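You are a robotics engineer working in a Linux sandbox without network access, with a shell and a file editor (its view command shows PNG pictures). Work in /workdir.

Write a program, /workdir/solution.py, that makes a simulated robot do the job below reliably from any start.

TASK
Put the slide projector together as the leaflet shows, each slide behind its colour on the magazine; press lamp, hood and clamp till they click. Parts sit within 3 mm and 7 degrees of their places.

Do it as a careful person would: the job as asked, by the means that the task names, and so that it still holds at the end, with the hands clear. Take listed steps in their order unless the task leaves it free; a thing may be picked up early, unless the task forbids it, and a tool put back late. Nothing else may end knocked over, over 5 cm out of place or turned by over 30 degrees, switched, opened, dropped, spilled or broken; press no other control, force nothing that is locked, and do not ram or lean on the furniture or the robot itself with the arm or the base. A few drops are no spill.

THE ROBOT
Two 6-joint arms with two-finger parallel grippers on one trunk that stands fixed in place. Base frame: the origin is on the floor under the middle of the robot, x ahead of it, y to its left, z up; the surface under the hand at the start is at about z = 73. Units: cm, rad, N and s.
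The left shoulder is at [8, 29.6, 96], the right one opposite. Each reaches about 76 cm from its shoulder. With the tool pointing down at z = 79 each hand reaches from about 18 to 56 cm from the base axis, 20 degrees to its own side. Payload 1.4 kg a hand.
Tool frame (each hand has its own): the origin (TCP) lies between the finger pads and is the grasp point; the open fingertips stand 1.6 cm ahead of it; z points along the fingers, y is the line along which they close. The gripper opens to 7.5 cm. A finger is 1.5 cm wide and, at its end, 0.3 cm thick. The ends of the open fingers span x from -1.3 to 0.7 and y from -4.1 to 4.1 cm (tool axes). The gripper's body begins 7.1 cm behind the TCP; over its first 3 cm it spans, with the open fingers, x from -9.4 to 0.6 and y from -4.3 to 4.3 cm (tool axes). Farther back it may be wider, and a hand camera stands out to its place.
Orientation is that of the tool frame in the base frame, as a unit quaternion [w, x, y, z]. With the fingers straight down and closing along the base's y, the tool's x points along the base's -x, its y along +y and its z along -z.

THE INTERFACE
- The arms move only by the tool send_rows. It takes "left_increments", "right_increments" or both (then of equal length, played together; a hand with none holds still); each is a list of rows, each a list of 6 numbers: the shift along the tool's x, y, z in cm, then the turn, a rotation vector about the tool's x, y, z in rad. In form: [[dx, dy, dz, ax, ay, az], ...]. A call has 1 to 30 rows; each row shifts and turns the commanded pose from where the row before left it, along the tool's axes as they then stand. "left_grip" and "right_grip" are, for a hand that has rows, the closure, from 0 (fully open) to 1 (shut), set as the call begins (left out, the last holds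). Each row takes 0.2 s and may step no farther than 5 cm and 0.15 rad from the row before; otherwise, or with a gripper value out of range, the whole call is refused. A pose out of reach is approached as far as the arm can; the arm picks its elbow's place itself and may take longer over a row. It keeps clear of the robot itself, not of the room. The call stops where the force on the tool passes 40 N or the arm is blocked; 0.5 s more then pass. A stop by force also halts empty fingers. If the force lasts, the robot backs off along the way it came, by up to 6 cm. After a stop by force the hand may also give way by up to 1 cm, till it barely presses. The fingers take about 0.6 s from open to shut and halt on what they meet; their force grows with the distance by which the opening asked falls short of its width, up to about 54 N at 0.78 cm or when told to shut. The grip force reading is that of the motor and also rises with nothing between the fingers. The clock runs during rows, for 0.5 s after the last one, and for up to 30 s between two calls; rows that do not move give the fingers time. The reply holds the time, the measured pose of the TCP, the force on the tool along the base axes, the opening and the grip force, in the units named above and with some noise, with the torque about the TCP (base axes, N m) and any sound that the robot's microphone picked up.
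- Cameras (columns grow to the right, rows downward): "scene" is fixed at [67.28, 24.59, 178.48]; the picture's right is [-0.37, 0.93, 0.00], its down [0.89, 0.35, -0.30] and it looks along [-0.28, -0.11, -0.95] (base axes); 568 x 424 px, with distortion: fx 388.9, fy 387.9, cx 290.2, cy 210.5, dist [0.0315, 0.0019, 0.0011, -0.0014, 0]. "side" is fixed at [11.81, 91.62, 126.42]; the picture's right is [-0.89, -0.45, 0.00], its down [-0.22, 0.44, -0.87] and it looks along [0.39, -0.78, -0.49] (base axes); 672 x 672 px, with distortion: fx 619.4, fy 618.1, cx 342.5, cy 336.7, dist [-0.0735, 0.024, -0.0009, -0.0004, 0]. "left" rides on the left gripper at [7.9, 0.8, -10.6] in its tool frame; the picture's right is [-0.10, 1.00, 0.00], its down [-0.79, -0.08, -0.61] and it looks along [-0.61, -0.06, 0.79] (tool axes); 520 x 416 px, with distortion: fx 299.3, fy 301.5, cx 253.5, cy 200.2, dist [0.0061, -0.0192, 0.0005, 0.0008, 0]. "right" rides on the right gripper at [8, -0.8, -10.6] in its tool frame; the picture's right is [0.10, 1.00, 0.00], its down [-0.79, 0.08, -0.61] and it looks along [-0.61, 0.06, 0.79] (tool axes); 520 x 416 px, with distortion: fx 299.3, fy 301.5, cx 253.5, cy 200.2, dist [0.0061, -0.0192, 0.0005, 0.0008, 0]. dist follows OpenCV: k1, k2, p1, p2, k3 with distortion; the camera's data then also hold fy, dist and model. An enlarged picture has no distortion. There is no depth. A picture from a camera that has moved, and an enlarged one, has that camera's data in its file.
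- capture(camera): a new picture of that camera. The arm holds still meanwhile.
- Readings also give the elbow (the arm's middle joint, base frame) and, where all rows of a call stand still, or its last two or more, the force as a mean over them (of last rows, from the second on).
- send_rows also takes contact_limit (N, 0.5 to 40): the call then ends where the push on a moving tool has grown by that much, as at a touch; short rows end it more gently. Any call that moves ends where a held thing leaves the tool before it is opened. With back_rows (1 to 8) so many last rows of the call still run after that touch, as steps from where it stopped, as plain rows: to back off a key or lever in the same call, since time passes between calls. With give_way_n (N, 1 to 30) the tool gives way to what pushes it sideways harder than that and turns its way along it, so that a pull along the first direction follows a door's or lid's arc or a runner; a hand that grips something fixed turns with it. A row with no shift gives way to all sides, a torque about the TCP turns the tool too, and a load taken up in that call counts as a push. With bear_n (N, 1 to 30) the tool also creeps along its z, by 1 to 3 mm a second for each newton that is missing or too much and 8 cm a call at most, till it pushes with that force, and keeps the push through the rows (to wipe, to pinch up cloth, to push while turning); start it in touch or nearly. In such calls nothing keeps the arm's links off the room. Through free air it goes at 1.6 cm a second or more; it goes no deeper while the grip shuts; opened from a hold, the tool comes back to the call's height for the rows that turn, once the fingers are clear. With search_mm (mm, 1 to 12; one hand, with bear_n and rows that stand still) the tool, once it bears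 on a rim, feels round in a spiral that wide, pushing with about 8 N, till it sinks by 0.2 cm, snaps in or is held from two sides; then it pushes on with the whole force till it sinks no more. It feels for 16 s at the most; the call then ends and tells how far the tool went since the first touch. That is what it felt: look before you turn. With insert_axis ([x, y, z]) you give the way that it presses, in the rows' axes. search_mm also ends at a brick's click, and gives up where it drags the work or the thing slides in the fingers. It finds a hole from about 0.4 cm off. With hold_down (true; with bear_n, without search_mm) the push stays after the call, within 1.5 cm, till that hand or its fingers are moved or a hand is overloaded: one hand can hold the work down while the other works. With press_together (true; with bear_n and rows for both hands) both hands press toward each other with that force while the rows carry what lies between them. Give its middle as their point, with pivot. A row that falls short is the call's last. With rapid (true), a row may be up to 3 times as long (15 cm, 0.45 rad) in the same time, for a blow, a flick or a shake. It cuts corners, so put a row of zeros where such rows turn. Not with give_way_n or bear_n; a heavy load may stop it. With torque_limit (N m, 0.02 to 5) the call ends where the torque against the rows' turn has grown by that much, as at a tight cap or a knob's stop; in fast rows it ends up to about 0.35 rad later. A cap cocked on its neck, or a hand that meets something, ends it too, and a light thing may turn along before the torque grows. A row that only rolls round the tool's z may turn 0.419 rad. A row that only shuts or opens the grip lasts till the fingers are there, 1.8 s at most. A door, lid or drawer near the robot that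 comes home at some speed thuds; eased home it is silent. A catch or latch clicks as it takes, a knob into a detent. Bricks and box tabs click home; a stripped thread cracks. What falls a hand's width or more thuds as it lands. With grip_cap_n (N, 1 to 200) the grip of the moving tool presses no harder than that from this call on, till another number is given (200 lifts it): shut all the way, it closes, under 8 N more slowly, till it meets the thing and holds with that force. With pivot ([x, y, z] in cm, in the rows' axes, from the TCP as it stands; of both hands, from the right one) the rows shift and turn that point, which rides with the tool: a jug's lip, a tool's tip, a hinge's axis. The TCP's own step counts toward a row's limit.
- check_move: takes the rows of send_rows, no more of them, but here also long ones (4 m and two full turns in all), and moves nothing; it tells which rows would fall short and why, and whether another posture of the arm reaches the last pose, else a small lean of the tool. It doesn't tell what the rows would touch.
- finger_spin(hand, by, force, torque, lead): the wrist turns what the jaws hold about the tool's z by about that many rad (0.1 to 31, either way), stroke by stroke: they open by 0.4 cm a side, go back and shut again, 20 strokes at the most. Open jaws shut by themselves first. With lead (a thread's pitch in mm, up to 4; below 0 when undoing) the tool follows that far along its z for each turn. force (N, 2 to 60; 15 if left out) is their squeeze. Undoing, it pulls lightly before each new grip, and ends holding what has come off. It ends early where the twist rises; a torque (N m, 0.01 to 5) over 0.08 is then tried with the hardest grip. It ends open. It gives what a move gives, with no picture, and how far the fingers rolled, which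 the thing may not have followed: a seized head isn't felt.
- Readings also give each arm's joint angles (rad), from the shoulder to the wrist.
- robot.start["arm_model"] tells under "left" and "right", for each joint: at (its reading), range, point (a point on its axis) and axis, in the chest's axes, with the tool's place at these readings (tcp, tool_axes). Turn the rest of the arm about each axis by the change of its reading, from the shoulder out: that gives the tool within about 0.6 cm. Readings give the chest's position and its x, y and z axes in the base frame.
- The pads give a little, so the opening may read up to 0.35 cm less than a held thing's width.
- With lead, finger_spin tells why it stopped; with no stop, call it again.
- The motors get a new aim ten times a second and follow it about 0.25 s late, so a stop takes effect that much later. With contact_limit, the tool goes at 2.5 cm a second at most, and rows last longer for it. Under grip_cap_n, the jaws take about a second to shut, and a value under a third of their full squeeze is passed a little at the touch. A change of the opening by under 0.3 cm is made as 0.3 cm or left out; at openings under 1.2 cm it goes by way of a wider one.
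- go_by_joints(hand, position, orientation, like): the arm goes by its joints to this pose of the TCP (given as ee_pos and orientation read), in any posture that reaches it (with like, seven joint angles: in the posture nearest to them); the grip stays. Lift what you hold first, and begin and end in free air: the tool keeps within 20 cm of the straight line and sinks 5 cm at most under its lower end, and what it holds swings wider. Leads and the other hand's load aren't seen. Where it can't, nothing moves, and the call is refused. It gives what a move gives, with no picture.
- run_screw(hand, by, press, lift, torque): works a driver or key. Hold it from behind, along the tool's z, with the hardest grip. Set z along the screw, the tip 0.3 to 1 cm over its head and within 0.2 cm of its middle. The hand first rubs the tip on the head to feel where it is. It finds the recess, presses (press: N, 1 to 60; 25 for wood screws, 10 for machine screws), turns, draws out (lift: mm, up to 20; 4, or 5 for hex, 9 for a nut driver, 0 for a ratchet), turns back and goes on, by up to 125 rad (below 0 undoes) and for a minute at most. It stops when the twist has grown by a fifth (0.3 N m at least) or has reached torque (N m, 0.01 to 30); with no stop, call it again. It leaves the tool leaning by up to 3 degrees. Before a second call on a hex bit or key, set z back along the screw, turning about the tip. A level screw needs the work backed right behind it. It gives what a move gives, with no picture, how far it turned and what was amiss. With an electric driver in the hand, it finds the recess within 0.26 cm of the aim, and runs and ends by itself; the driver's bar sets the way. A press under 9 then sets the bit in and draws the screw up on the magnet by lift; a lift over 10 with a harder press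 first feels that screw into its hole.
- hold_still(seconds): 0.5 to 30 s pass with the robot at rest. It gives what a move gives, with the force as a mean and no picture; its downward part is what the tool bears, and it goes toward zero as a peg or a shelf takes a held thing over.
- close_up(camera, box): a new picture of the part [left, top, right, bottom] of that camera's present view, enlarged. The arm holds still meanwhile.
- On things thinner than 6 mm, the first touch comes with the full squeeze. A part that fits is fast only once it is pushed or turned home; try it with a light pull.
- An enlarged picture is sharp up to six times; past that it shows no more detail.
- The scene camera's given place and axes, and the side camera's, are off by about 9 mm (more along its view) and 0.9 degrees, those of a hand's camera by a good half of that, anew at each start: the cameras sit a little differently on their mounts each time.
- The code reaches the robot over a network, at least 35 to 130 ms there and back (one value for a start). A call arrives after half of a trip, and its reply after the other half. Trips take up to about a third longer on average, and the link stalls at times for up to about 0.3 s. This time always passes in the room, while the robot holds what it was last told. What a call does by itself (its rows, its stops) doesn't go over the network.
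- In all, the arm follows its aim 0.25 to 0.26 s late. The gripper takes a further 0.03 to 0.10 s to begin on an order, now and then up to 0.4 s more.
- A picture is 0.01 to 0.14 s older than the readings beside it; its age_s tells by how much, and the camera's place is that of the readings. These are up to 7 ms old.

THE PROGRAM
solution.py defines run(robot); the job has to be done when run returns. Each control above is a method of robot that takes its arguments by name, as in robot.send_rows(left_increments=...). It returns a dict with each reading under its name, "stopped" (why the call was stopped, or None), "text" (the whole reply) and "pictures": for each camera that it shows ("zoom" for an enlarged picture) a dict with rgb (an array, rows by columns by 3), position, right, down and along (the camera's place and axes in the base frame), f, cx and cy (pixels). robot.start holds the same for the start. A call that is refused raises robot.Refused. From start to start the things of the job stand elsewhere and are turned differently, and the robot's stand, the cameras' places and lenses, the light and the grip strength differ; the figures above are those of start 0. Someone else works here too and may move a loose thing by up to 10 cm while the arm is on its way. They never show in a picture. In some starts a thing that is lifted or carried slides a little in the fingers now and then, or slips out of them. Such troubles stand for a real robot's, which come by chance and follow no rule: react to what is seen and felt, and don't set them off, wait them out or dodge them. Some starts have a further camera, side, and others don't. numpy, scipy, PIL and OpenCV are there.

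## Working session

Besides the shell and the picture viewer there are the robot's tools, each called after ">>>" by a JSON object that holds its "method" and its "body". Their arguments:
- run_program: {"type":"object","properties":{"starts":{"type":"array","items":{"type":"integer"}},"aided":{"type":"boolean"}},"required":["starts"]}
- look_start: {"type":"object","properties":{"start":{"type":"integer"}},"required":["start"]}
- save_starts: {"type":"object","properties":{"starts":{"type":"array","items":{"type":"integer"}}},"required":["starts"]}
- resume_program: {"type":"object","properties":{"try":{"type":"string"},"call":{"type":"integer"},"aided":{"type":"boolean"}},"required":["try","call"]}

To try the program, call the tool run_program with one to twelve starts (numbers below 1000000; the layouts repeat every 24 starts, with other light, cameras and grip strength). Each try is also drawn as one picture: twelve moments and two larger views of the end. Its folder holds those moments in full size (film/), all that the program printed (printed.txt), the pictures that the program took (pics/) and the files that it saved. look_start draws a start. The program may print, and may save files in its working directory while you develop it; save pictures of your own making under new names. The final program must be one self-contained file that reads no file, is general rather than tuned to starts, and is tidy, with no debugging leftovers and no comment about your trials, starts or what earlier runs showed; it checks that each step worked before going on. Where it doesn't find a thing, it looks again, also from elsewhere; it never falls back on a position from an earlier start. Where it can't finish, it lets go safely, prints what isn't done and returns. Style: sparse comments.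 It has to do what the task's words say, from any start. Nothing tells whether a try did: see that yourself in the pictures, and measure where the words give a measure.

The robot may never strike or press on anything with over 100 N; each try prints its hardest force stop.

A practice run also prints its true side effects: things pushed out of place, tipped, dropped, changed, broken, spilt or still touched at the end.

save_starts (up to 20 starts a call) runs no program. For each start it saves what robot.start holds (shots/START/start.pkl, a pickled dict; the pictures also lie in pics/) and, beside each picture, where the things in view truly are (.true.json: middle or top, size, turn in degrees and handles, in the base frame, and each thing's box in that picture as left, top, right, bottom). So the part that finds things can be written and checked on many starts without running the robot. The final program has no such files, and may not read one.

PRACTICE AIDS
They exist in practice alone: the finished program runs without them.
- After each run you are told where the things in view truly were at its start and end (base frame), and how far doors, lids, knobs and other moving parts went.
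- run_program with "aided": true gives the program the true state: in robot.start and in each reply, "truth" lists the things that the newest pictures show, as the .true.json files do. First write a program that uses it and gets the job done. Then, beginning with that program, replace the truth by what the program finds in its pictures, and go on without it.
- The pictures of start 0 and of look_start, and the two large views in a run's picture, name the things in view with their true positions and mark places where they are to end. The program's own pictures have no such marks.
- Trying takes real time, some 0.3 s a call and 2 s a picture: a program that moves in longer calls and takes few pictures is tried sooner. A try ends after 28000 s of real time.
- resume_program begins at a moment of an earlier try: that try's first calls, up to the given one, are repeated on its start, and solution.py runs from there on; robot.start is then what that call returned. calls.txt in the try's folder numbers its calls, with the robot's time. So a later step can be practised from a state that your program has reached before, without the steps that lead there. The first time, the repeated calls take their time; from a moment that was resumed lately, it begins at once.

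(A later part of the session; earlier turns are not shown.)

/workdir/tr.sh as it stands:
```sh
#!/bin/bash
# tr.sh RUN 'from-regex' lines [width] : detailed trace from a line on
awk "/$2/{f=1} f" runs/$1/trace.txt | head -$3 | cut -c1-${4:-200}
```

```bash
cd /workdir && cat build.sh && ls
```

```text
#!/bin/bash
# build.sh [dev|final] [extra file]
cd /workdir
cat src/kin.py src/shape.py src/models.py src/see.py src/find.py src/world.py src/plan.py src/act.py src/job.py > build.py
[ "$1" != final ] && cat src/debug.py $2 >> build.py
python -c "import ast;ast.parse(open('/workdir/build.py').read())" && cp build.py solution.py && wc -l solution.py
all24.sh
b1.py
b2.py
b3.py
ba.py
brief.sh
build.py
build.sh
cams.pkl
chk.py
col.py
d1.py
d2.py
d3.py
dev.py
e1.py
e2.py
e3.py
e4.py
e5.py
e6.py
e7.py
e9.py
ed.py
exp_head.py
fk1.py
fk2.py
layout.txt
lib.py
m_clamp.py
m_fing.py
m_hood.py
m_lamp.py
m_parts.py
m_proj.py
m_tray.py
m_win.py
maps.py
mb.py
mont.py
ok.py
ov.py
p.py
p1.py
p2.py
parts1.pkl
pics
proj1.pkl
r1.py
replay.py
resume.py
runs
sheet.py
shots
solution.py
src
src_039
src_040
src_041
src_042
src_049
src_052
src_053
src_054
src_v1
start0
stockov.py
t1.py
t10.py
t11.py
t12.py
t13.py
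t14.py
t15.py
t16.py
t17.py
t18.py
t19.py
t2.py
t20.py
t21.py
t22.py
t23.py
t24.py
t25.py
t26.py
t27.py
t28.py
t29.py
t3.py
t30.py
t31.py
t32.py
t33.py
t34.py
t35.py
t36.py
t37.py
t38.py
t39.py
t4.py
t40.py
t41.py
t42.py
t43.py
t44.py
t45.py
t46.py
t47.py
t48.py
t49.py
t5.py
t50.py
t51.py
t52.py
t53.py
t54.py
t55.py
t56.py
t57.py
t58.py
t59.py
t6.py
t60.py
t61.py
t62.py
t63.py
t64.py
t65.py
t66.py
t67.py
t68.py
t69.py
t7.py
t70.py
t71.py
t72.py
t73.py
t74.py
t75.py
t76.py
t77.py
t78.py
t79.py
t8.py
t80.py
t9.py
tr.sh
tt.sh
v
vstate.py
x.py
zoomov.py
```

```bash
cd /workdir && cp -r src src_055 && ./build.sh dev
```

```text
2821 solution.py
```

>>> {"method": "run_program", "body": {"starts": [13,223,224,225,226,227,228,229,230,231]}}

```text
start 13: the program ran to its end; ended at 1355 s after 648 calls; force stops 0; side effects: none; picture: runs/055_start13/film.png
truly, at the start (base frame, cm): slide projector middle [54.8, 0.6, 77.8], turned 24.0 degrees; lamp mirror middle [44.0, 37.5, 76.3], turned -90.0 degrees; condenser middle [46.3, 40.4, 76.3], turned -93.0 degrees; heat filter middle [44.0, 22.5, 76.3], turned -90.0 degrees; condenser middle [49.5, 31.8, 76.3], turned -103.0 degrees; projection lens middle [64.5, -10.1, 75.2], turned -7.0 degrees; slide magazine middle [54.0, -28.3, 75.1], turned -90.0 degrees; green slide middle [44.0, -28.0, 76.3], turned -90.0 degrees; red slide middle [44.0, -19.0, 76.3], turned -90.0 degrees; white slide middle [44.0, -37.0, 76.3], turned -90.0 degrees; blue slide middle [44.0, -31.0, 76.3], turned -90.0 degrees; yellow slide middle [44.0, -25.0, 76.3], turned -90.0 degrees; purple slide middle [44.0, -34.0, 76.3], turned -90.0 degrees; orange slide middle [44.0, -22.0, 76.3], turned -90.0 degrees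; projector lamp middle [58.5, 14.4, 74.1], turned -31.0 degrees; lamp hood middle [65.7, 23.1, 78.1], turned 2.0 degrees
truly, at the end (base frame, cm): slide projector middle [48.7, -2.6, 77.8], turned 22.0 degrees; lamp mirror middle [37.0, -3.0, 79.3], turned 22.0 degrees; condenser middle [46.7, 0.8, 79.3], turned -158.0 degrees; heat filter middle [44.6, 0.0, 79.3], turned -158.0 degrees; condenser middle [42.5, -0.8, 79.3], turned -158.0 degrees; projection lens middle [55.6, 4.4, 79.3], turned 22.0 degrees; slide magazine middle [52.2, -6.5, 77.3], turned 22.0 degrees; green slide middle [47.3, -8.4, 78.9], turned 22.0 degrees; red slide middle [48.7, -7.9, 78.9], turned 22.0 degrees; white slide middle [50.1, -7.3, 78.9], turned 22.0 degrees; blue slide middle [51.5, -6.8, 78.9], turned 22.0 degrees; yellow slide middle [52.8, -6.2, 78.9], turned 22.0 degrees; purple slide middle [54.2, -5.6, 78.9], turned 22.0 degrees; orange slide middle [55.7, -5.1, 78.9], turned 22.0 degrees; projector lamp middle [39.7, -1.9, 79.0], turned 78.0 degrees; lamp hood middle [41.8, -1.1, 80.3], turned 22.0 degrees
The projector is put together.
cpu 126 calls 648

start 223: the program ran to its end; ended at 1395 s after 646 calls; force stops 0; side effects: none; picture: runs/055_start223/film.png
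truly, at the start (base frame, cm): slide projector middle [55.7, 4.2, 77.8], turned -29.0 degrees; lamp mirror middle [45.1, 42.4, 76.3], turned -92.0 degrees; condenser middle [55.6, 42.6, 76.3], turned -33.0 degrees; heat filter middle [44.5, 27.4, 76.3], turned -92.0 degrees; condenser middle [53.0, 36.5, 76.3], turned -115.0 degrees; projection lens middle [63.6, -18.9, 76.3], turned -89.0 degrees; slide magazine middle [54.5, -20.7, 75.1], turned 89.0 degrees; green slide middle [43.7, -23.1, 76.3], turned -89.0 degrees; red slide middle [43.6, -14.1, 76.3], turned -89.0 degrees; white slide middle [43.9, -32.1, 76.3], turned -89.0 degrees; blue slide middle [43.8, -26.1, 76.3], turned -89.0 degrees; yellow slide middle [43.7, -20.1, 76.3], turned -89.0 degrees; purple slide middle [43.8, -29.1, 76.3], turned -89.0 degrees; orange slide middle [43.7, -17.1, 76.3], turned -89.0 degrees; projector lamp middle [50.1, 29.5, 74.9], turned 33.0 degrees; lamp hood middle [69.3, 36.7, 78.1], turned -28.0 degrees
truly, at the end (base frame, cm): slide projector middle [51.2, 8.1, 77.8], turned -31.0 degrees; lamp mirror middle [43.8, 17.1, 79.3], turned -31.0 degrees; condenser middle [52.8, 11.8, 79.3], turned -30.0 degrees; heat filter middle [50.9, 12.9, 79.3], turned -30.0 degrees; condenser middle [49.0, 14.1, 79.3], turned -30.0 degrees; projection lens middle [61.0, 7.0, 79.3], turned -31.0 degrees; slide magazine middle [50.3, 3.0, 77.3], turned -31.0 degrees; green slide middle [45.7, 5.7, 78.9], turned -31.0 degrees; red slide middle [47.0, 4.9, 78.9], turned -31.0 degrees; white slide middle [48.3, 4.1, 78.9], turned -31.0 degrees; blue slide middle [49.5, 3.4, 78.9], turned -31.0 degrees; yellow slide middle [50.8, 2.6, 78.9], turned -31.0 degrees; purple slide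 middle [52.1, 1.8, 78.9], turned -31.0 degrees; orange slide middle [53.4, 1.1, 78.9], turned -31.0 degrees; projector lamp middle [46.3, 15.6, 79.0], turned 137.0 degrees; lamp hood middle [48.3, 14.4, 80.3], turned -31.0 degrees
The projector is put together.
cpu 125 calls 646

start 224: the program ran to its end; ended at 1121 s after 576 calls; force stops 0; side effects: none; picture: runs/055_start224/film.png
truly, at the start (base frame, cm): slide projector middle [47.2, -3.9, 77.8], turned -93.0 degrees; lamp mirror middle [34.1, 33.7, 76.3], turned -89.0 degrees; condenser middle [33.1, 28.8, 76.3], turned 153.0 degrees; heat filter middle [34.3, 18.7, 76.3], turned -89.0 degrees; condenser middle [42.8, 26.6, 76.3], turned -166.0 degrees; projection lens middle [63.3, -22.3, 75.2], turned -88.0 degrees; slide magazine middle [45.0, -32.3, 75.1], turned -88.0 degrees; green slide middle [35.0, -32.3, 76.3], turned -88.0 degrees; red slide middle [34.7, -23.3, 76.3], turned -88.0 degrees; white slide middle [35.3, -41.3, 76.3], turned -88.0 degrees; blue slide middle [35.1, -35.3, 76.3], turned -88.0 degrees; yellow slide middle [34.9, -29.3, 76.3], turned -88.0 degrees; purple slide middle [35.2, -38.3, 76.3], turned -88.0 degrees; orange slide middle [34.8, -26.3, 76.3], turned -88.0 degrees; projector lamp middle [36.3, 13.7, 74.4], turned 19.0 degrees; lamp hood middle [58.2, 27.0, 78.1], turned 156.0 degrees
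truly, at the end (base frame, cm): slide projector middle [47.2, -3.9, 77.8], turned -93.0 degrees; lamp mirror middle [51.7, 6.9, 79.3], turned -93.0 degrees; condenser middle [51.4, 0.9, 79.3], turned 87.0 degrees; heat filter middle [51.3, -1.3, 79.3], turned -93.0 degrees; condenser middle [51.2, -3.5, 79.3], turned -93.0 degrees; projection lens middle [50.9, -13.1, 79.3], turned -93.0 degrees; slide magazine middle [42.4, -5.4, 77.3], turned -93.0 degrees; green slide middle [42.6, -0.1, 78.9], turned -92.0 degrees; red slide middle [42.5, -1.6, 78.9], turned -93.0 degrees; white slide middle [42.5, -3.1, 78.9], turned -93.0 degrees; blue slide middle [42.4, -4.6, 78.9], turned -93.0 degrees; yellow slide middle [42.3, -6.2, 78.9], turned -92.0 degrees; purple slide middle [42.3, -7.6, 78.9], turned -93.0 degrees; orange slide middle [42.2, -9.2, 78.9], turned -93.0 degrees; projector lamp middle [51.6, 4.0, 79.0], turned -82.0 degrees; lamp hood middle [51.5, 1.7, 80.3], turned -93.0 degrees
The projector is put together.
cpu 106 calls 576

start 225: the program ran to its end; ended at 1270 s after 632 calls; force stops 0; side effects: none; picture: runs/055_start225/film.png
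truly, at the start (base frame, cm): slide projector middle [49.0, 17.4, 77.8], turned -90.0 degrees; lamp mirror middle [39.7, 52.6, 76.3], turned -93.0 degrees; condenser middle [47.6, 55.3, 76.3], turned 28.0 degrees; heat filter middle [39.0, 37.7, 76.3], turned -93.0 degrees; condenser middle [50.7, 45.4, 76.3], turned -157.0 degrees; projection lens middle [59.2, -9.0, 76.3], turned -89.0 degrees; slide magazine middle [49.4, -13.4, 75.1], turned -89.0 degrees; green slide middle [39.4, -13.4, 76.3], turned -89.0 degrees; red slide middle [39.2, -4.4, 76.3], turned -89.0 degrees; white slide middle [39.6, -22.4, 76.3], turned -89.0 degrees; blue slide middle [39.4, -16.4, 76.3], turned -89.0 degrees; yellow slide middle [39.3, -10.4, 76.3], turned -89.0 degrees; purple slide middle [39.5, -19.4, 76.3], turned -89.0 degrees; orange slide middle [39.2, -7.4, 76.3], turned -89.0 degrees; projector lamp middle [52.1, 35.6, 74.9], turned 110.0 degrees; lamp hood middle [62.4, 46.9, 78.1], turned 40.0 degrees
truly, at the end (base frame, cm): slide projector middle [42.2, 12.7, 77.8], turned -85.0 degrees; lamp mirror middle [45.3, 23.9, 79.3], turned -85.0 degrees; condenser middle [46.1, 13.6, 79.3], turned 95.0 degrees; heat filter middle [46.0, 15.8, 79.3], turned -86.0 degrees; condenser middle [45.8, 18.0, 79.3], turned -85.0 degrees; projection lens middle [47.0, 4.0, 79.3], turned -85.0 degrees; slide magazine middle [37.6, 10.6, 77.3], turned -85.0 degrees; green slide middle [37.2, 15.8, 78.9], turned -85.0 degrees; red slide middle [37.3, 14.3, 78.9], turned -85.0 degrees; white slide middle [37.5, 12.8, 78.9], turned -85.0 degrees; blue slide middle [37.6, 11.3, 78.9], turned -85.0 degrees; yellow slide middle [37.7, 9.9, 78.9], turned -85.0 degrees; purple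 slide middle [37.8, 8.4, 78.9], turned -85.0 degrees; orange slide middle [38.0, 6.8, 78.9], turned -85.0 degrees; lamp hood middle [45.7, 18.8, 80.3], turned -85.0 degrees; lens clamp middle [46.9, 4.6, 80.2], turned -85.0 degrees
the lens slipped out of the fingers
found lens[58.8 -9.8 76.1] missing []
The projector is put together.
cpu 125 calls 632

start 226: the program ran to its end; ended at 1340 s after 664 calls; force stops 0; side effects: none; picture: runs/055_start226/film.png
truly, at the start (base frame, cm): slide projector middle [51.1, 13.3, 77.8], turned -88.0 degrees; lamp mirror middle [39.0, 47.5, 76.3], turned -90.0 degrees; condenser middle [41.1, 50.0, 76.3], turned 94.0 degrees; heat filter middle [39.0, 32.5, 76.3], turned -90.0 degrees; condenser middle [54.2, 54.2, 73.7], turned 122.0 degrees; projection lens middle [62.4, -10.4, 76.0], turned -170.0 degrees; slide magazine middle [49.7, -19.1, 75.1], turned -95.0 degrees; green slide middle [39.8, -18.1, 76.3], turned -95.0 degrees; red slide middle [40.5, -9.1, 76.3], turned -95.0 degrees; white slide middle [39.1, -27.0, 76.3], turned -95.0 degrees; blue slide middle [39.5, -21.0, 76.3], turned -95.0 degrees; yellow slide middle [40.0, -15.1, 76.3], turned -95.0 degrees; purple slide middle [39.3, -24.0, 76.3], turned -95.0 degrees; orange slide middle [40.2, -12.1, 76.3], turned -95.0 degrees; projector lamp middle [52.2, 35.4, 74.9], turned 146.0 degrees; lamp hood middle [62.9, 41.2, 78.1], turned 19.0 degrees
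truly, at the end (base frame, cm): slide projector middle [41.7, 8.4, 77.8], turned -79.0 degrees; lamp mirror middle [43.5, 19.9, 79.3], turned -79.0 degrees; condenser middle [44.7, 14.0, 79.3], turned 101.0 degrees; heat filter middle [45.1, 11.9, 79.3], turned -79.0 degrees; condenser middle [45.5, 9.7, 79.3], turned 101.0 degrees; projection lens middle [47.4, 0.3, 79.3], turned -79.0 degrees; slide magazine middle [37.4, 5.7, 77.3], turned -79.0 degrees; green slide middle [36.4, 10.9, 78.9], turned -79.0 degrees; red slide middle [36.7, 9.4, 78.9], turned -79.0 degrees; white slide middle [36.9, 7.9, 78.9], turned -79.0 degrees; blue slide middle [37.2, 6.5, 78.9], turned -79.0 degrees; yellow slide middle [37.5, 5.0, 78.9], turned -79.0 degrees; purple slide middle [37.8, 3.6, 78.9], turned -79.0 degrees; orange slide middle [38.1, 2.1, 78.9], turned -80.0 degrees; projector lamp middle [44.1, 17.1, 79.0], turned -131.0 degrees; lamp hood middle [44.5, 14.8, 80.3], turned -79.0 degrees
the hood slipped out of the fingers
found hood[63.4 33.4 77.9] missing []
The projector is put together.
cpu 133 calls 664

start 227: the program ran to its end; ended at 1341 s after 634 calls; force stops 0; side effects: none; picture: runs/055_start227/film.png
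truly, at the start (base frame, cm): slide projector middle [51.0, 4.7, 77.8], turned 174.0 degrees; lamp mirror middle [38.7, 38.9, 76.3], turned -92.0 degrees; condenser middle [48.3, 32.3, 76.3], turned -74.0 degrees; heat filter middle [38.3, 23.9, 76.3], turned -92.0 degrees; condenser middle [47.0, 37.6, 76.3], turned -113.0 degrees; projection lens middle [57.5, -23.3, 76.3], turned -91.0 degrees; slide magazine middle [47.4, -27.4, 75.1], turned -91.0 degrees; green slide middle [37.4, -26.9, 76.3], turned -91.0 degrees; red slide middle [37.6, -17.9, 76.3], turned -91.0 degrees; white slide middle [37.3, -35.9, 76.3], turned -91.0 degrees; blue slide middle [37.4, -29.9, 76.3], turned -91.0 degrees; yellow slide middle [37.5, -23.9, 76.3], turned -91.0 degrees; purple slide middle [37.3, -32.9, 76.3], turned -91.0 degrees; orange slide middle [37.5, -20.9, 76.3], turned -91.0 degrees; projector lamp middle [50.4, 22.4, 74.9], turned 106.0 degrees; lamp hood middle [64.5, 30.7, 78.1], turned 163.0 degrees
truly, at the end (base frame, cm): slide projector middle [44.1, 6.0, 77.8], turned 175.0 degrees; lamp mirror middle [54.7, 1.1, 79.3], turned 176.0 degrees; condenser middle [48.8, 1.6, 79.3], turned -5.0 degrees; heat filter middle [46.5, 1.8, 79.3], turned 176.0 degrees; condenser middle [44.4, 2.0, 79.3], turned 175.0 degrees; projection lens middle [34.9, 2.7, 79.3], turned 175.0 degrees; slide magazine middle [42.7, 11.0, 77.3], turned 175.0 degrees; green slide middle [48.0, 10.5, 78.9], turned -5.0 degrees; red slide middle [46.5, 10.7, 78.9], turned -4.0 degrees; white slide middle [44.9, 10.8, 78.9], turned -5.0 degrees; blue slide middle [43.5, 10.9, 78.9], turned -5.0 degrees; yellow slide middle [42.0, 11.1, 78.9], turned -5.0 degrees; purple slide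 middle [40.5, 11.2, 78.9], turned -5.0 degrees; orange slide middle [39.0, 11.3, 78.9], turned -5.0 degrees; projector lamp middle [51.8, 1.4, 79.0], turned -154.0 degrees; lamp hood middle [49.5, 1.6, 80.3], turned 175.0 degrees
The projector is put together.
cpu 107 calls 634

start 228: the program ran to its end; ended at 1193 s after 583 calls; force stops 0; side effects: none; picture: runs/055_start228/film.png
truly, at the start (base frame, cm): slide projector middle [46.1, 6.8, 77.8], turned -85.0 degrees; lamp mirror middle [33.5, 42.1, 76.3], turned -84.0 degrees; condenser middle [43.7, 43.1, 76.3], turned -39.0 degrees; heat filter middle [35.1, 27.2, 76.3], turned -84.0 degrees; condenser middle [41.9, 31.7, 76.3], turned -144.0 degrees; projection lens middle [57.8, -8.3, 75.2], turned 4.0 degrees; slide magazine middle [42.0, -23.7, 75.1], turned -97.0 degrees; green slide middle [32.1, -22.2, 76.3], turned -97.0 degrees; red slide middle [33.2, -13.2, 76.3], turned -97.0 degrees; white slide middle [30.9, -31.1, 76.3], turned -97.0 degrees; blue slide middle [31.7, -25.1, 76.3], turned -97.0 degrees; yellow slide middle [32.5, -19.2, 76.3], turned -97.0 degrees; purple slide middle [31.3, -28.1, 76.3], turned -97.0 degrees; orange slide middle [32.9, -16.2, 76.3], turned -97.0 degrees; projector lamp middle [47.0, 27.4, 74.9], turned 115.0 degrees; lamp hood middle [53.2, 36.6, 78.1], turned -84.0 degrees
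truly, at the end (base frame, cm): slide projector middle [46.1, 6.8, 77.8], turned -85.0 degrees; lamp mirror middle [49.1, 18.1, 79.3], turned -85.0 degrees; condenser middle [49.7, 12.1, 79.3], turned -85.0 degrees; heat filter middle [49.8, 9.9, 79.3], turned -85.0 degrees; condenser middle [50.1, 7.8, 79.3], turned -85.0 degrees; projection lens middle [51.0, -1.7, 79.3], turned -85.0 degrees; slide magazine middle [41.6, 4.6, 77.3], turned -85.0 degrees; green slide middle [41.1, 9.9, 78.9], turned -85.0 degrees; red slide middle [41.3, 8.3, 78.9], turned -85.0 degrees; white slide middle [41.3, 6.9, 78.9], turned -85.0 degrees; blue slide middle [41.5, 5.4, 78.9], turned -85.0 degrees; yellow slide middle [41.6, 3.9, 78.9], turned -85.0 degrees; purple slide middle [41.8, 2.4, 78.9], turned -84.0 degrees; orange slide middle [41.9, 0.9, 78.9], turned -84.0 degrees; projector lamp middle [49.4, 15.2, 79.0], turned 165.0 degrees; lamp hood middle [49.6, 12.9, 80.3], turned -85.0 degrees
The projector is put together.
cpu 109 calls 583

start 229: the program ran to its end; ended at 1390 s after 665 calls; force stops 0; side effects: none; picture: runs/055_start229/film.png
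truly, at the start (base frame, cm): slide projector middle [54.8, 0.6, 77.8], turned 24.0 degrees; lamp mirror middle [44.0, 37.5, 76.3], turned -90.0 degrees; condenser middle [46.3, 40.4, 76.3], turned -93.0 degrees; heat filter middle [44.0, 22.5, 76.3], turned -90.0 degrees; condenser middle [49.5, 31.8, 76.3], turned -103.0 degrees; projection lens middle [64.5, -10.1, 75.2], turned -7.0 degrees; slide magazine middle [54.0, -28.3, 75.1], turned -90.0 degrees; green slide middle [44.0, -28.0, 76.3], turned -90.0 degrees; red slide middle [44.0, -19.0, 76.3], turned -90.0 degrees; white slide middle [44.0, -37.0, 76.3], turned -90.0 degrees; blue slide middle [44.0, -31.0, 76.3], turned -90.0 degrees; yellow slide middle [44.0, -25.0, 76.3], turned -90.0 degrees; purple slide middle [44.0, -34.0, 76.3], turned -90.0 degrees; orange slide middle [44.0, -22.0, 76.3], turned -90.0 degrees; projector lamp middle [58.5, 14.4, 74.1], turned -31.0 degrees; lamp hood middle [65.7, 23.1, 78.1], turned 2.0 degrees
truly, at the end (base frame, cm): slide projector middle [48.9, -2.6, 77.8], turned 22.0 degrees; lamp mirror middle [37.2, -3.0, 79.3], turned 22.0 degrees; condenser middle [46.9, 0.9, 79.3], turned -158.0 degrees; heat filter middle [44.8, 0.1, 79.3], turned -158.0 degrees; condenser middle [42.8, -0.7, 79.3], turned -158.0 degrees; projection lens middle [55.8, 4.6, 79.3], turned 22.0 degrees; slide magazine middle [52.3, -6.4, 77.3], turned 22.0 degrees; green slide middle [47.4, -8.3, 78.9], turned 22.0 degrees; red slide middle [48.7, -7.7, 78.9], turned 22.0 degrees; white slide middle [50.2, -7.2, 78.9], turned 22.0 degrees; blue slide middle [51.6, -6.6, 78.9], turned 22.0 degrees; yellow slide middle [53.0, -6.0, 78.9], turned 22.0 degrees; purple slide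 middle [54.4, -5.5, 78.9], turned 22.0 degrees; orange slide middle [55.7, -4.9, 78.9], turned 22.0 degrees; projector lamp middle [39.9, -1.9, 79.0], turned 84.0 degrees; lamp hood middle [42.0, -1.0, 80.3], turned 22.0 degrees
The projector is put together.
cpu 135 calls 665

start 230: the program ran to its end; ended at 1469 s after 713 calls; force stops 0; side effects: none; picture: runs/055_start230/film.png
truly, at the start (base frame, cm): slide projector middle [54.0, 0.5, 77.8], turned -4.0 degrees; lamp mirror middle [44.4, 40.1, 76.3], turned -90.0 degrees; condenser middle [43.8, 37.4, 75.8], turned -102.0 degrees; heat filter middle [44.3, 25.0, 76.3], turned -90.0 degrees; condenser middle [53.6, 39.1, 76.3], turned -60.0 degrees; projection lens middle [64.9, -17.8, 76.0], turned -164.0 degrees; slide magazine middle [52.8, -27.8, 75.1], turned -91.0 degrees; green slide middle [42.8, -27.4, 76.3], turned -91.0 degrees; red slide middle [42.9, -18.4, 76.3], turned -91.0 degrees; white slide middle [42.7, -36.4, 76.3], turned -91.0 degrees; blue slide middle [42.8, -30.4, 76.3], turned -91.0 degrees; yellow slide middle [42.9, -24.4, 76.3], turned -91.0 degrees; purple slide middle [42.8, -33.4, 76.3], turned -91.0 degrees; orange slide middle [42.9, -21.4, 76.3], turned -91.0 degrees; projector lamp middle [46.3, 21.7, 74.9], turned -135.0 degrees; lamp hood middle [61.0, 22.0, 78.1], turned -130.0 degrees
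truly, at the end (base frame, cm): slide projector middle [49.1, -2.6, 77.8], turned -6.0 degrees; lamp mirror middle [38.6, 2.5, 79.3], turned -6.0 degrees; condenser middle [48.9, 1.4, 79.3], turned 174.0 degrees; heat filter middle [46.7, 1.6, 79.3], turned -6.0 degrees; condenser middle [44.6, 1.8, 79.3], turned -6.0 degrees; projection lens middle [58.5, 0.4, 79.3], turned -5.0 degrees; slide magazine middle [50.4, -7.6, 77.3], turned -6.0 degrees; green slide middle [45.2, -7.1, 78.9], turned -6.0 degrees; red slide middle [46.7, -7.2, 78.9], turned -5.0 degrees; white slide middle [48.2, -7.4, 78.9], turned -5.0 degrees; blue slide middle [49.7, -7.5, 78.9], turned -6.0 degrees; yellow slide middle [51.2, -7.7, 78.9], turned -6.0 degrees; purple slide middle [52.7, -7.8, 78.9], turned -6.0 degrees; orange slide middle [54.2, -7.9, 78.9], turned -6.0 degrees; projector lamp middle [41.5, 2.2, 79.0], turned -115.0 degrees; lamp hood middle [43.8, 2.0, 80.3], turned -6.0 degrees
the fingers did not close on the condenser 2
found missing []
The projector is put together.
cpu 148 calls 713

start 231: the program ran to its end; ended at 1197 s after 622 calls; force stops 0; side effects: none; picture: runs/055_start231/film.png
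truly, at the start (base frame, cm): slide projector middle [44.5, 6.0, 77.8], turned -90.0 degrees; lamp mirror middle [34.0, 40.2, 76.3], turned -88.0 degrees; condenser middle [47.5, 34.8, 76.3], turned -9.0 degrees; heat filter middle [34.6, 25.2, 76.3], turned -88.0 degrees; condenser middle [42.4, 39.4, 76.3], turned -147.0 degrees; projection lens middle [53.5, -11.8, 75.7], turned -37.0 degrees; slide magazine middle [44.0, -23.3, 75.1], turned -90.0 degrees; green slide middle [34.0, -23.0, 76.3], turned -90.0 degrees; red slide middle [34.0, -14.0, 76.3], turned -90.0 degrees; white slide middle [34.0, -32.0, 76.3], turned -90.0 degrees; blue slide middle [34.0, -26.0, 76.3], turned -90.0 degrees; yellow slide middle [34.0, -20.0, 76.3], turned -90.0 degrees; purple slide middle [34.0, -29.0, 76.3], turned -90.0 degrees; orange slide middle [34.0, -17.0, 76.3], turned -90.0 degrees; projector lamp middle [40.8, 25.7, 74.9], turned 81.0 degrees; lamp hood middle [62.2, 36.2, 77.9], turned 41.0 degrees
truly, at the end (base frame, cm): slide projector middle [44.5, 6.0, 77.8], turned -90.0 degrees; lamp mirror middle [48.5, 17.0, 79.3], turned -90.0 degrees; condenser middle [48.5, 11.0, 79.3], turned -90.0 degrees; heat filter middle [48.5, 8.8, 79.3], turned -90.0 degrees; condenser middle [48.5, 6.6, 79.3], turned -90.0 degrees; projection lens middle [48.6, -3.0, 79.3], turned -90.0 degrees; slide magazine middle [39.7, 4.3, 77.3], turned -90.0 degrees; green slide middle [39.7, 9.6, 78.9], turned -90.0 degrees; red slide middle [39.7, 8.1, 78.9], turned -90.0 degrees; white slide middle [39.7, 6.6, 78.9], turned -90.0 degrees; blue slide middle [39.7, 5.1, 78.9], turned -90.0 degrees; yellow slide middle [39.7, 3.6, 78.9], turned -90.0 degrees; purple slide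 middle [39.7, 2.0, 78.9], turned -91.0 degrees; orange slide middle [39.6, 0.5, 78.9], turned -90.0 degrees; projector lamp middle [48.5, 14.1, 79.0], turned 120.0 degrees; lamp hood middle [48.5, 11.8, 80.3], turned -90.0 degrees
the right arm was stopped: stopped in row 1 (right hand): the held thing left the tool; the commanded pose is now the measured one
found clamp[ 55.2 -36.8  74.2] missing []
The projector is put together.
cpu 116 calls 622
```

```bash
cd /workdir; cat ok.py | head -50; ls runs/055_start231; cat brief.sh; ./brief.sh 055 | head -80
```

```text
calls.txt
film
film.png
log.pkl
pics
printed.txt
solution.py
stock10.jpg
stock10.pkl
stock339.jpg
stock339.pkl
trace.txt
views.pkl
#!/bin/bash
# brief.sh RUN [from-regex]
awk "/${2:-.}/{f=1} f" runs/$1/trace.txt | grep -v '^    ' | grep -v '^  \(approach\|close_on\|set_in\|post_w\|open_and\|\*\|press\|in_seat False \[ *[0-9][0-9]\|stock\)' | awk '{k=$1 $2 $3; if (k!=p) print; p=k}' | cut -c1-170awk: fatal: cannot open file `runs/055/trace.txt' for reading: No such file or directory
```

View /workdir/runs/055_start231/film.png

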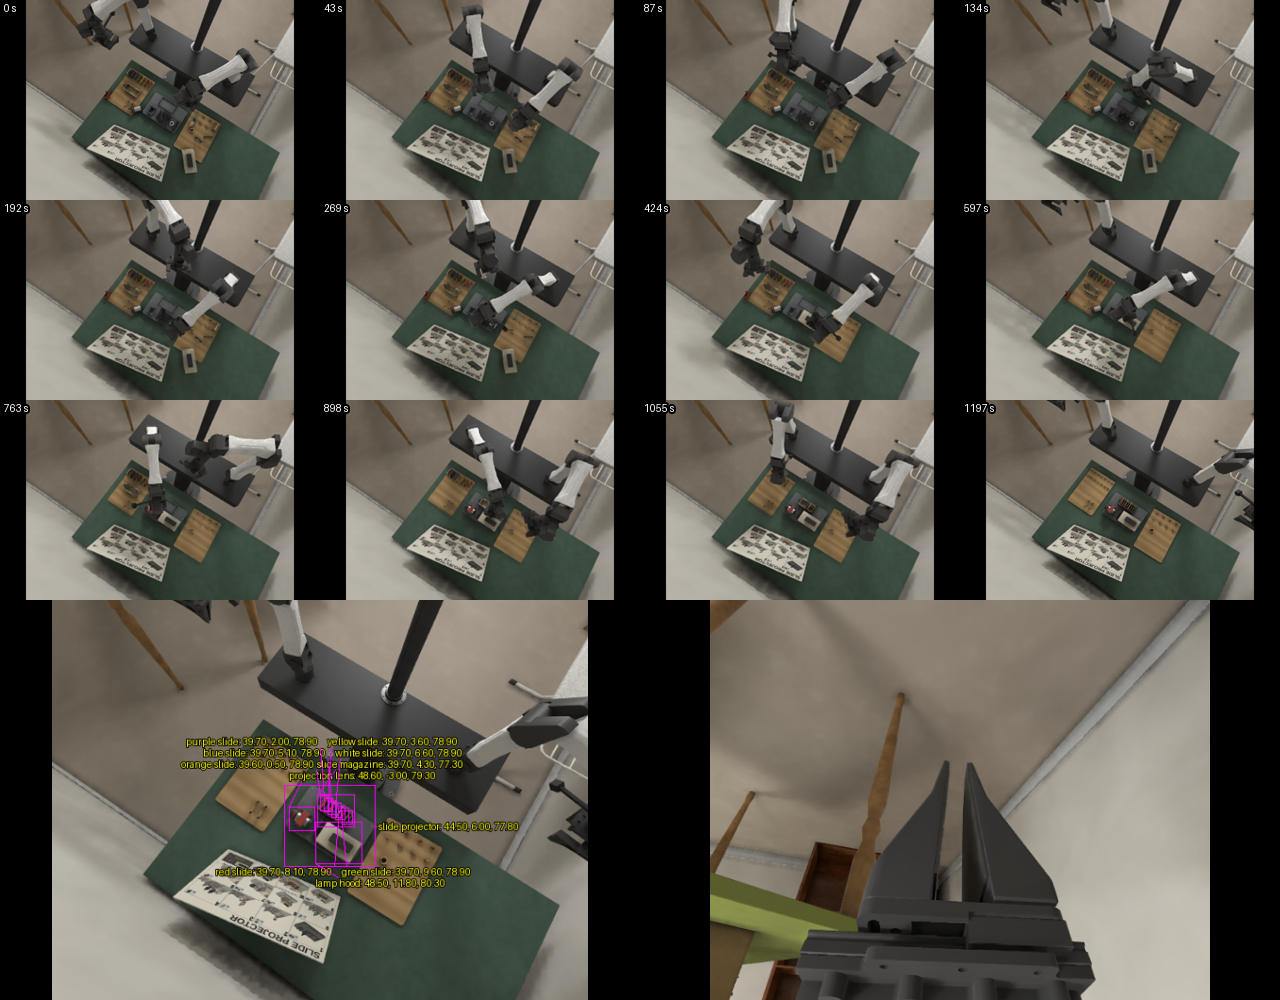

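```bash
cd /workdir && for s in 13 223 224 225 226 227 228 229 230 231; do echo "== $s snaps: $(grep -c 'snap' runs/055_start$s/calls.txt) / $(grep -c 'snap' runs/055_start$s/trace.txt)"; cat runs/055_start$s/printed.txt | head -8; done; cat tt.sh; head -5 runs/055_start231/calls.txt
```

```text
== 13 snaps: 0 / 3
The projector is put together.
cpu 126 calls 648
== 223 snaps: 0 / 3
The projector is put together.
cpu 125 calls 646
== 224 snaps: 0 / 3
The projector is put together.
cpu 106 calls 576
== 225 snaps: 0 / 3
the lens slipped out of the fingers
found lens[58.8 -9.8 76.1] missing []
The projector is put together.
cpu 125 calls 632
== 226 snaps: 0 / 3
the hood slipped out of the fingers
found hood[63.4 33.4 77.9] missing []
The projector is put together.
cpu 133 calls 664
== 227 snaps: 0 / 3
The projector is put together.
cpu 107 calls 634
== 228 snaps: 0 / 3
The projector is put together.
cpu 109 calls 583
== 229 snaps: 0 / 3
The projector is put together.
cpu 135 calls 665
== 230 snaps: 0 / 3
the fingers did not close on the condenser 2
found missing []
The projector is put together.
cpu 148 calls 713
== 231 snaps: 0 / 3
the right arm was stopped: stopped in row 1 (right hand): the held thing left the tool; the commanded pose is now the measured one
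found clamp[ 55.2 -36.8  74.2] missing []
The projector is put together.
cpu 116 calls 622
#!/bin/bash
# tt.sh RUN 'from-regex' lines : compact detailed trace
./tr.sh $1 "$2" $3 400 | grep -v 'feel left' | sed 's/  */ /g; s/ [a-z ]*[?!]* [0-9.]*\/[0-9]*\/c[0-9]* d=[0-9.,]*;//g' | cut -c1-${4:-150}
1 4.4 s send_rows
2 7.8 s send_rows
3 7.8 s capture
4 7.9 s close_up
5 7.9 s close_up
```

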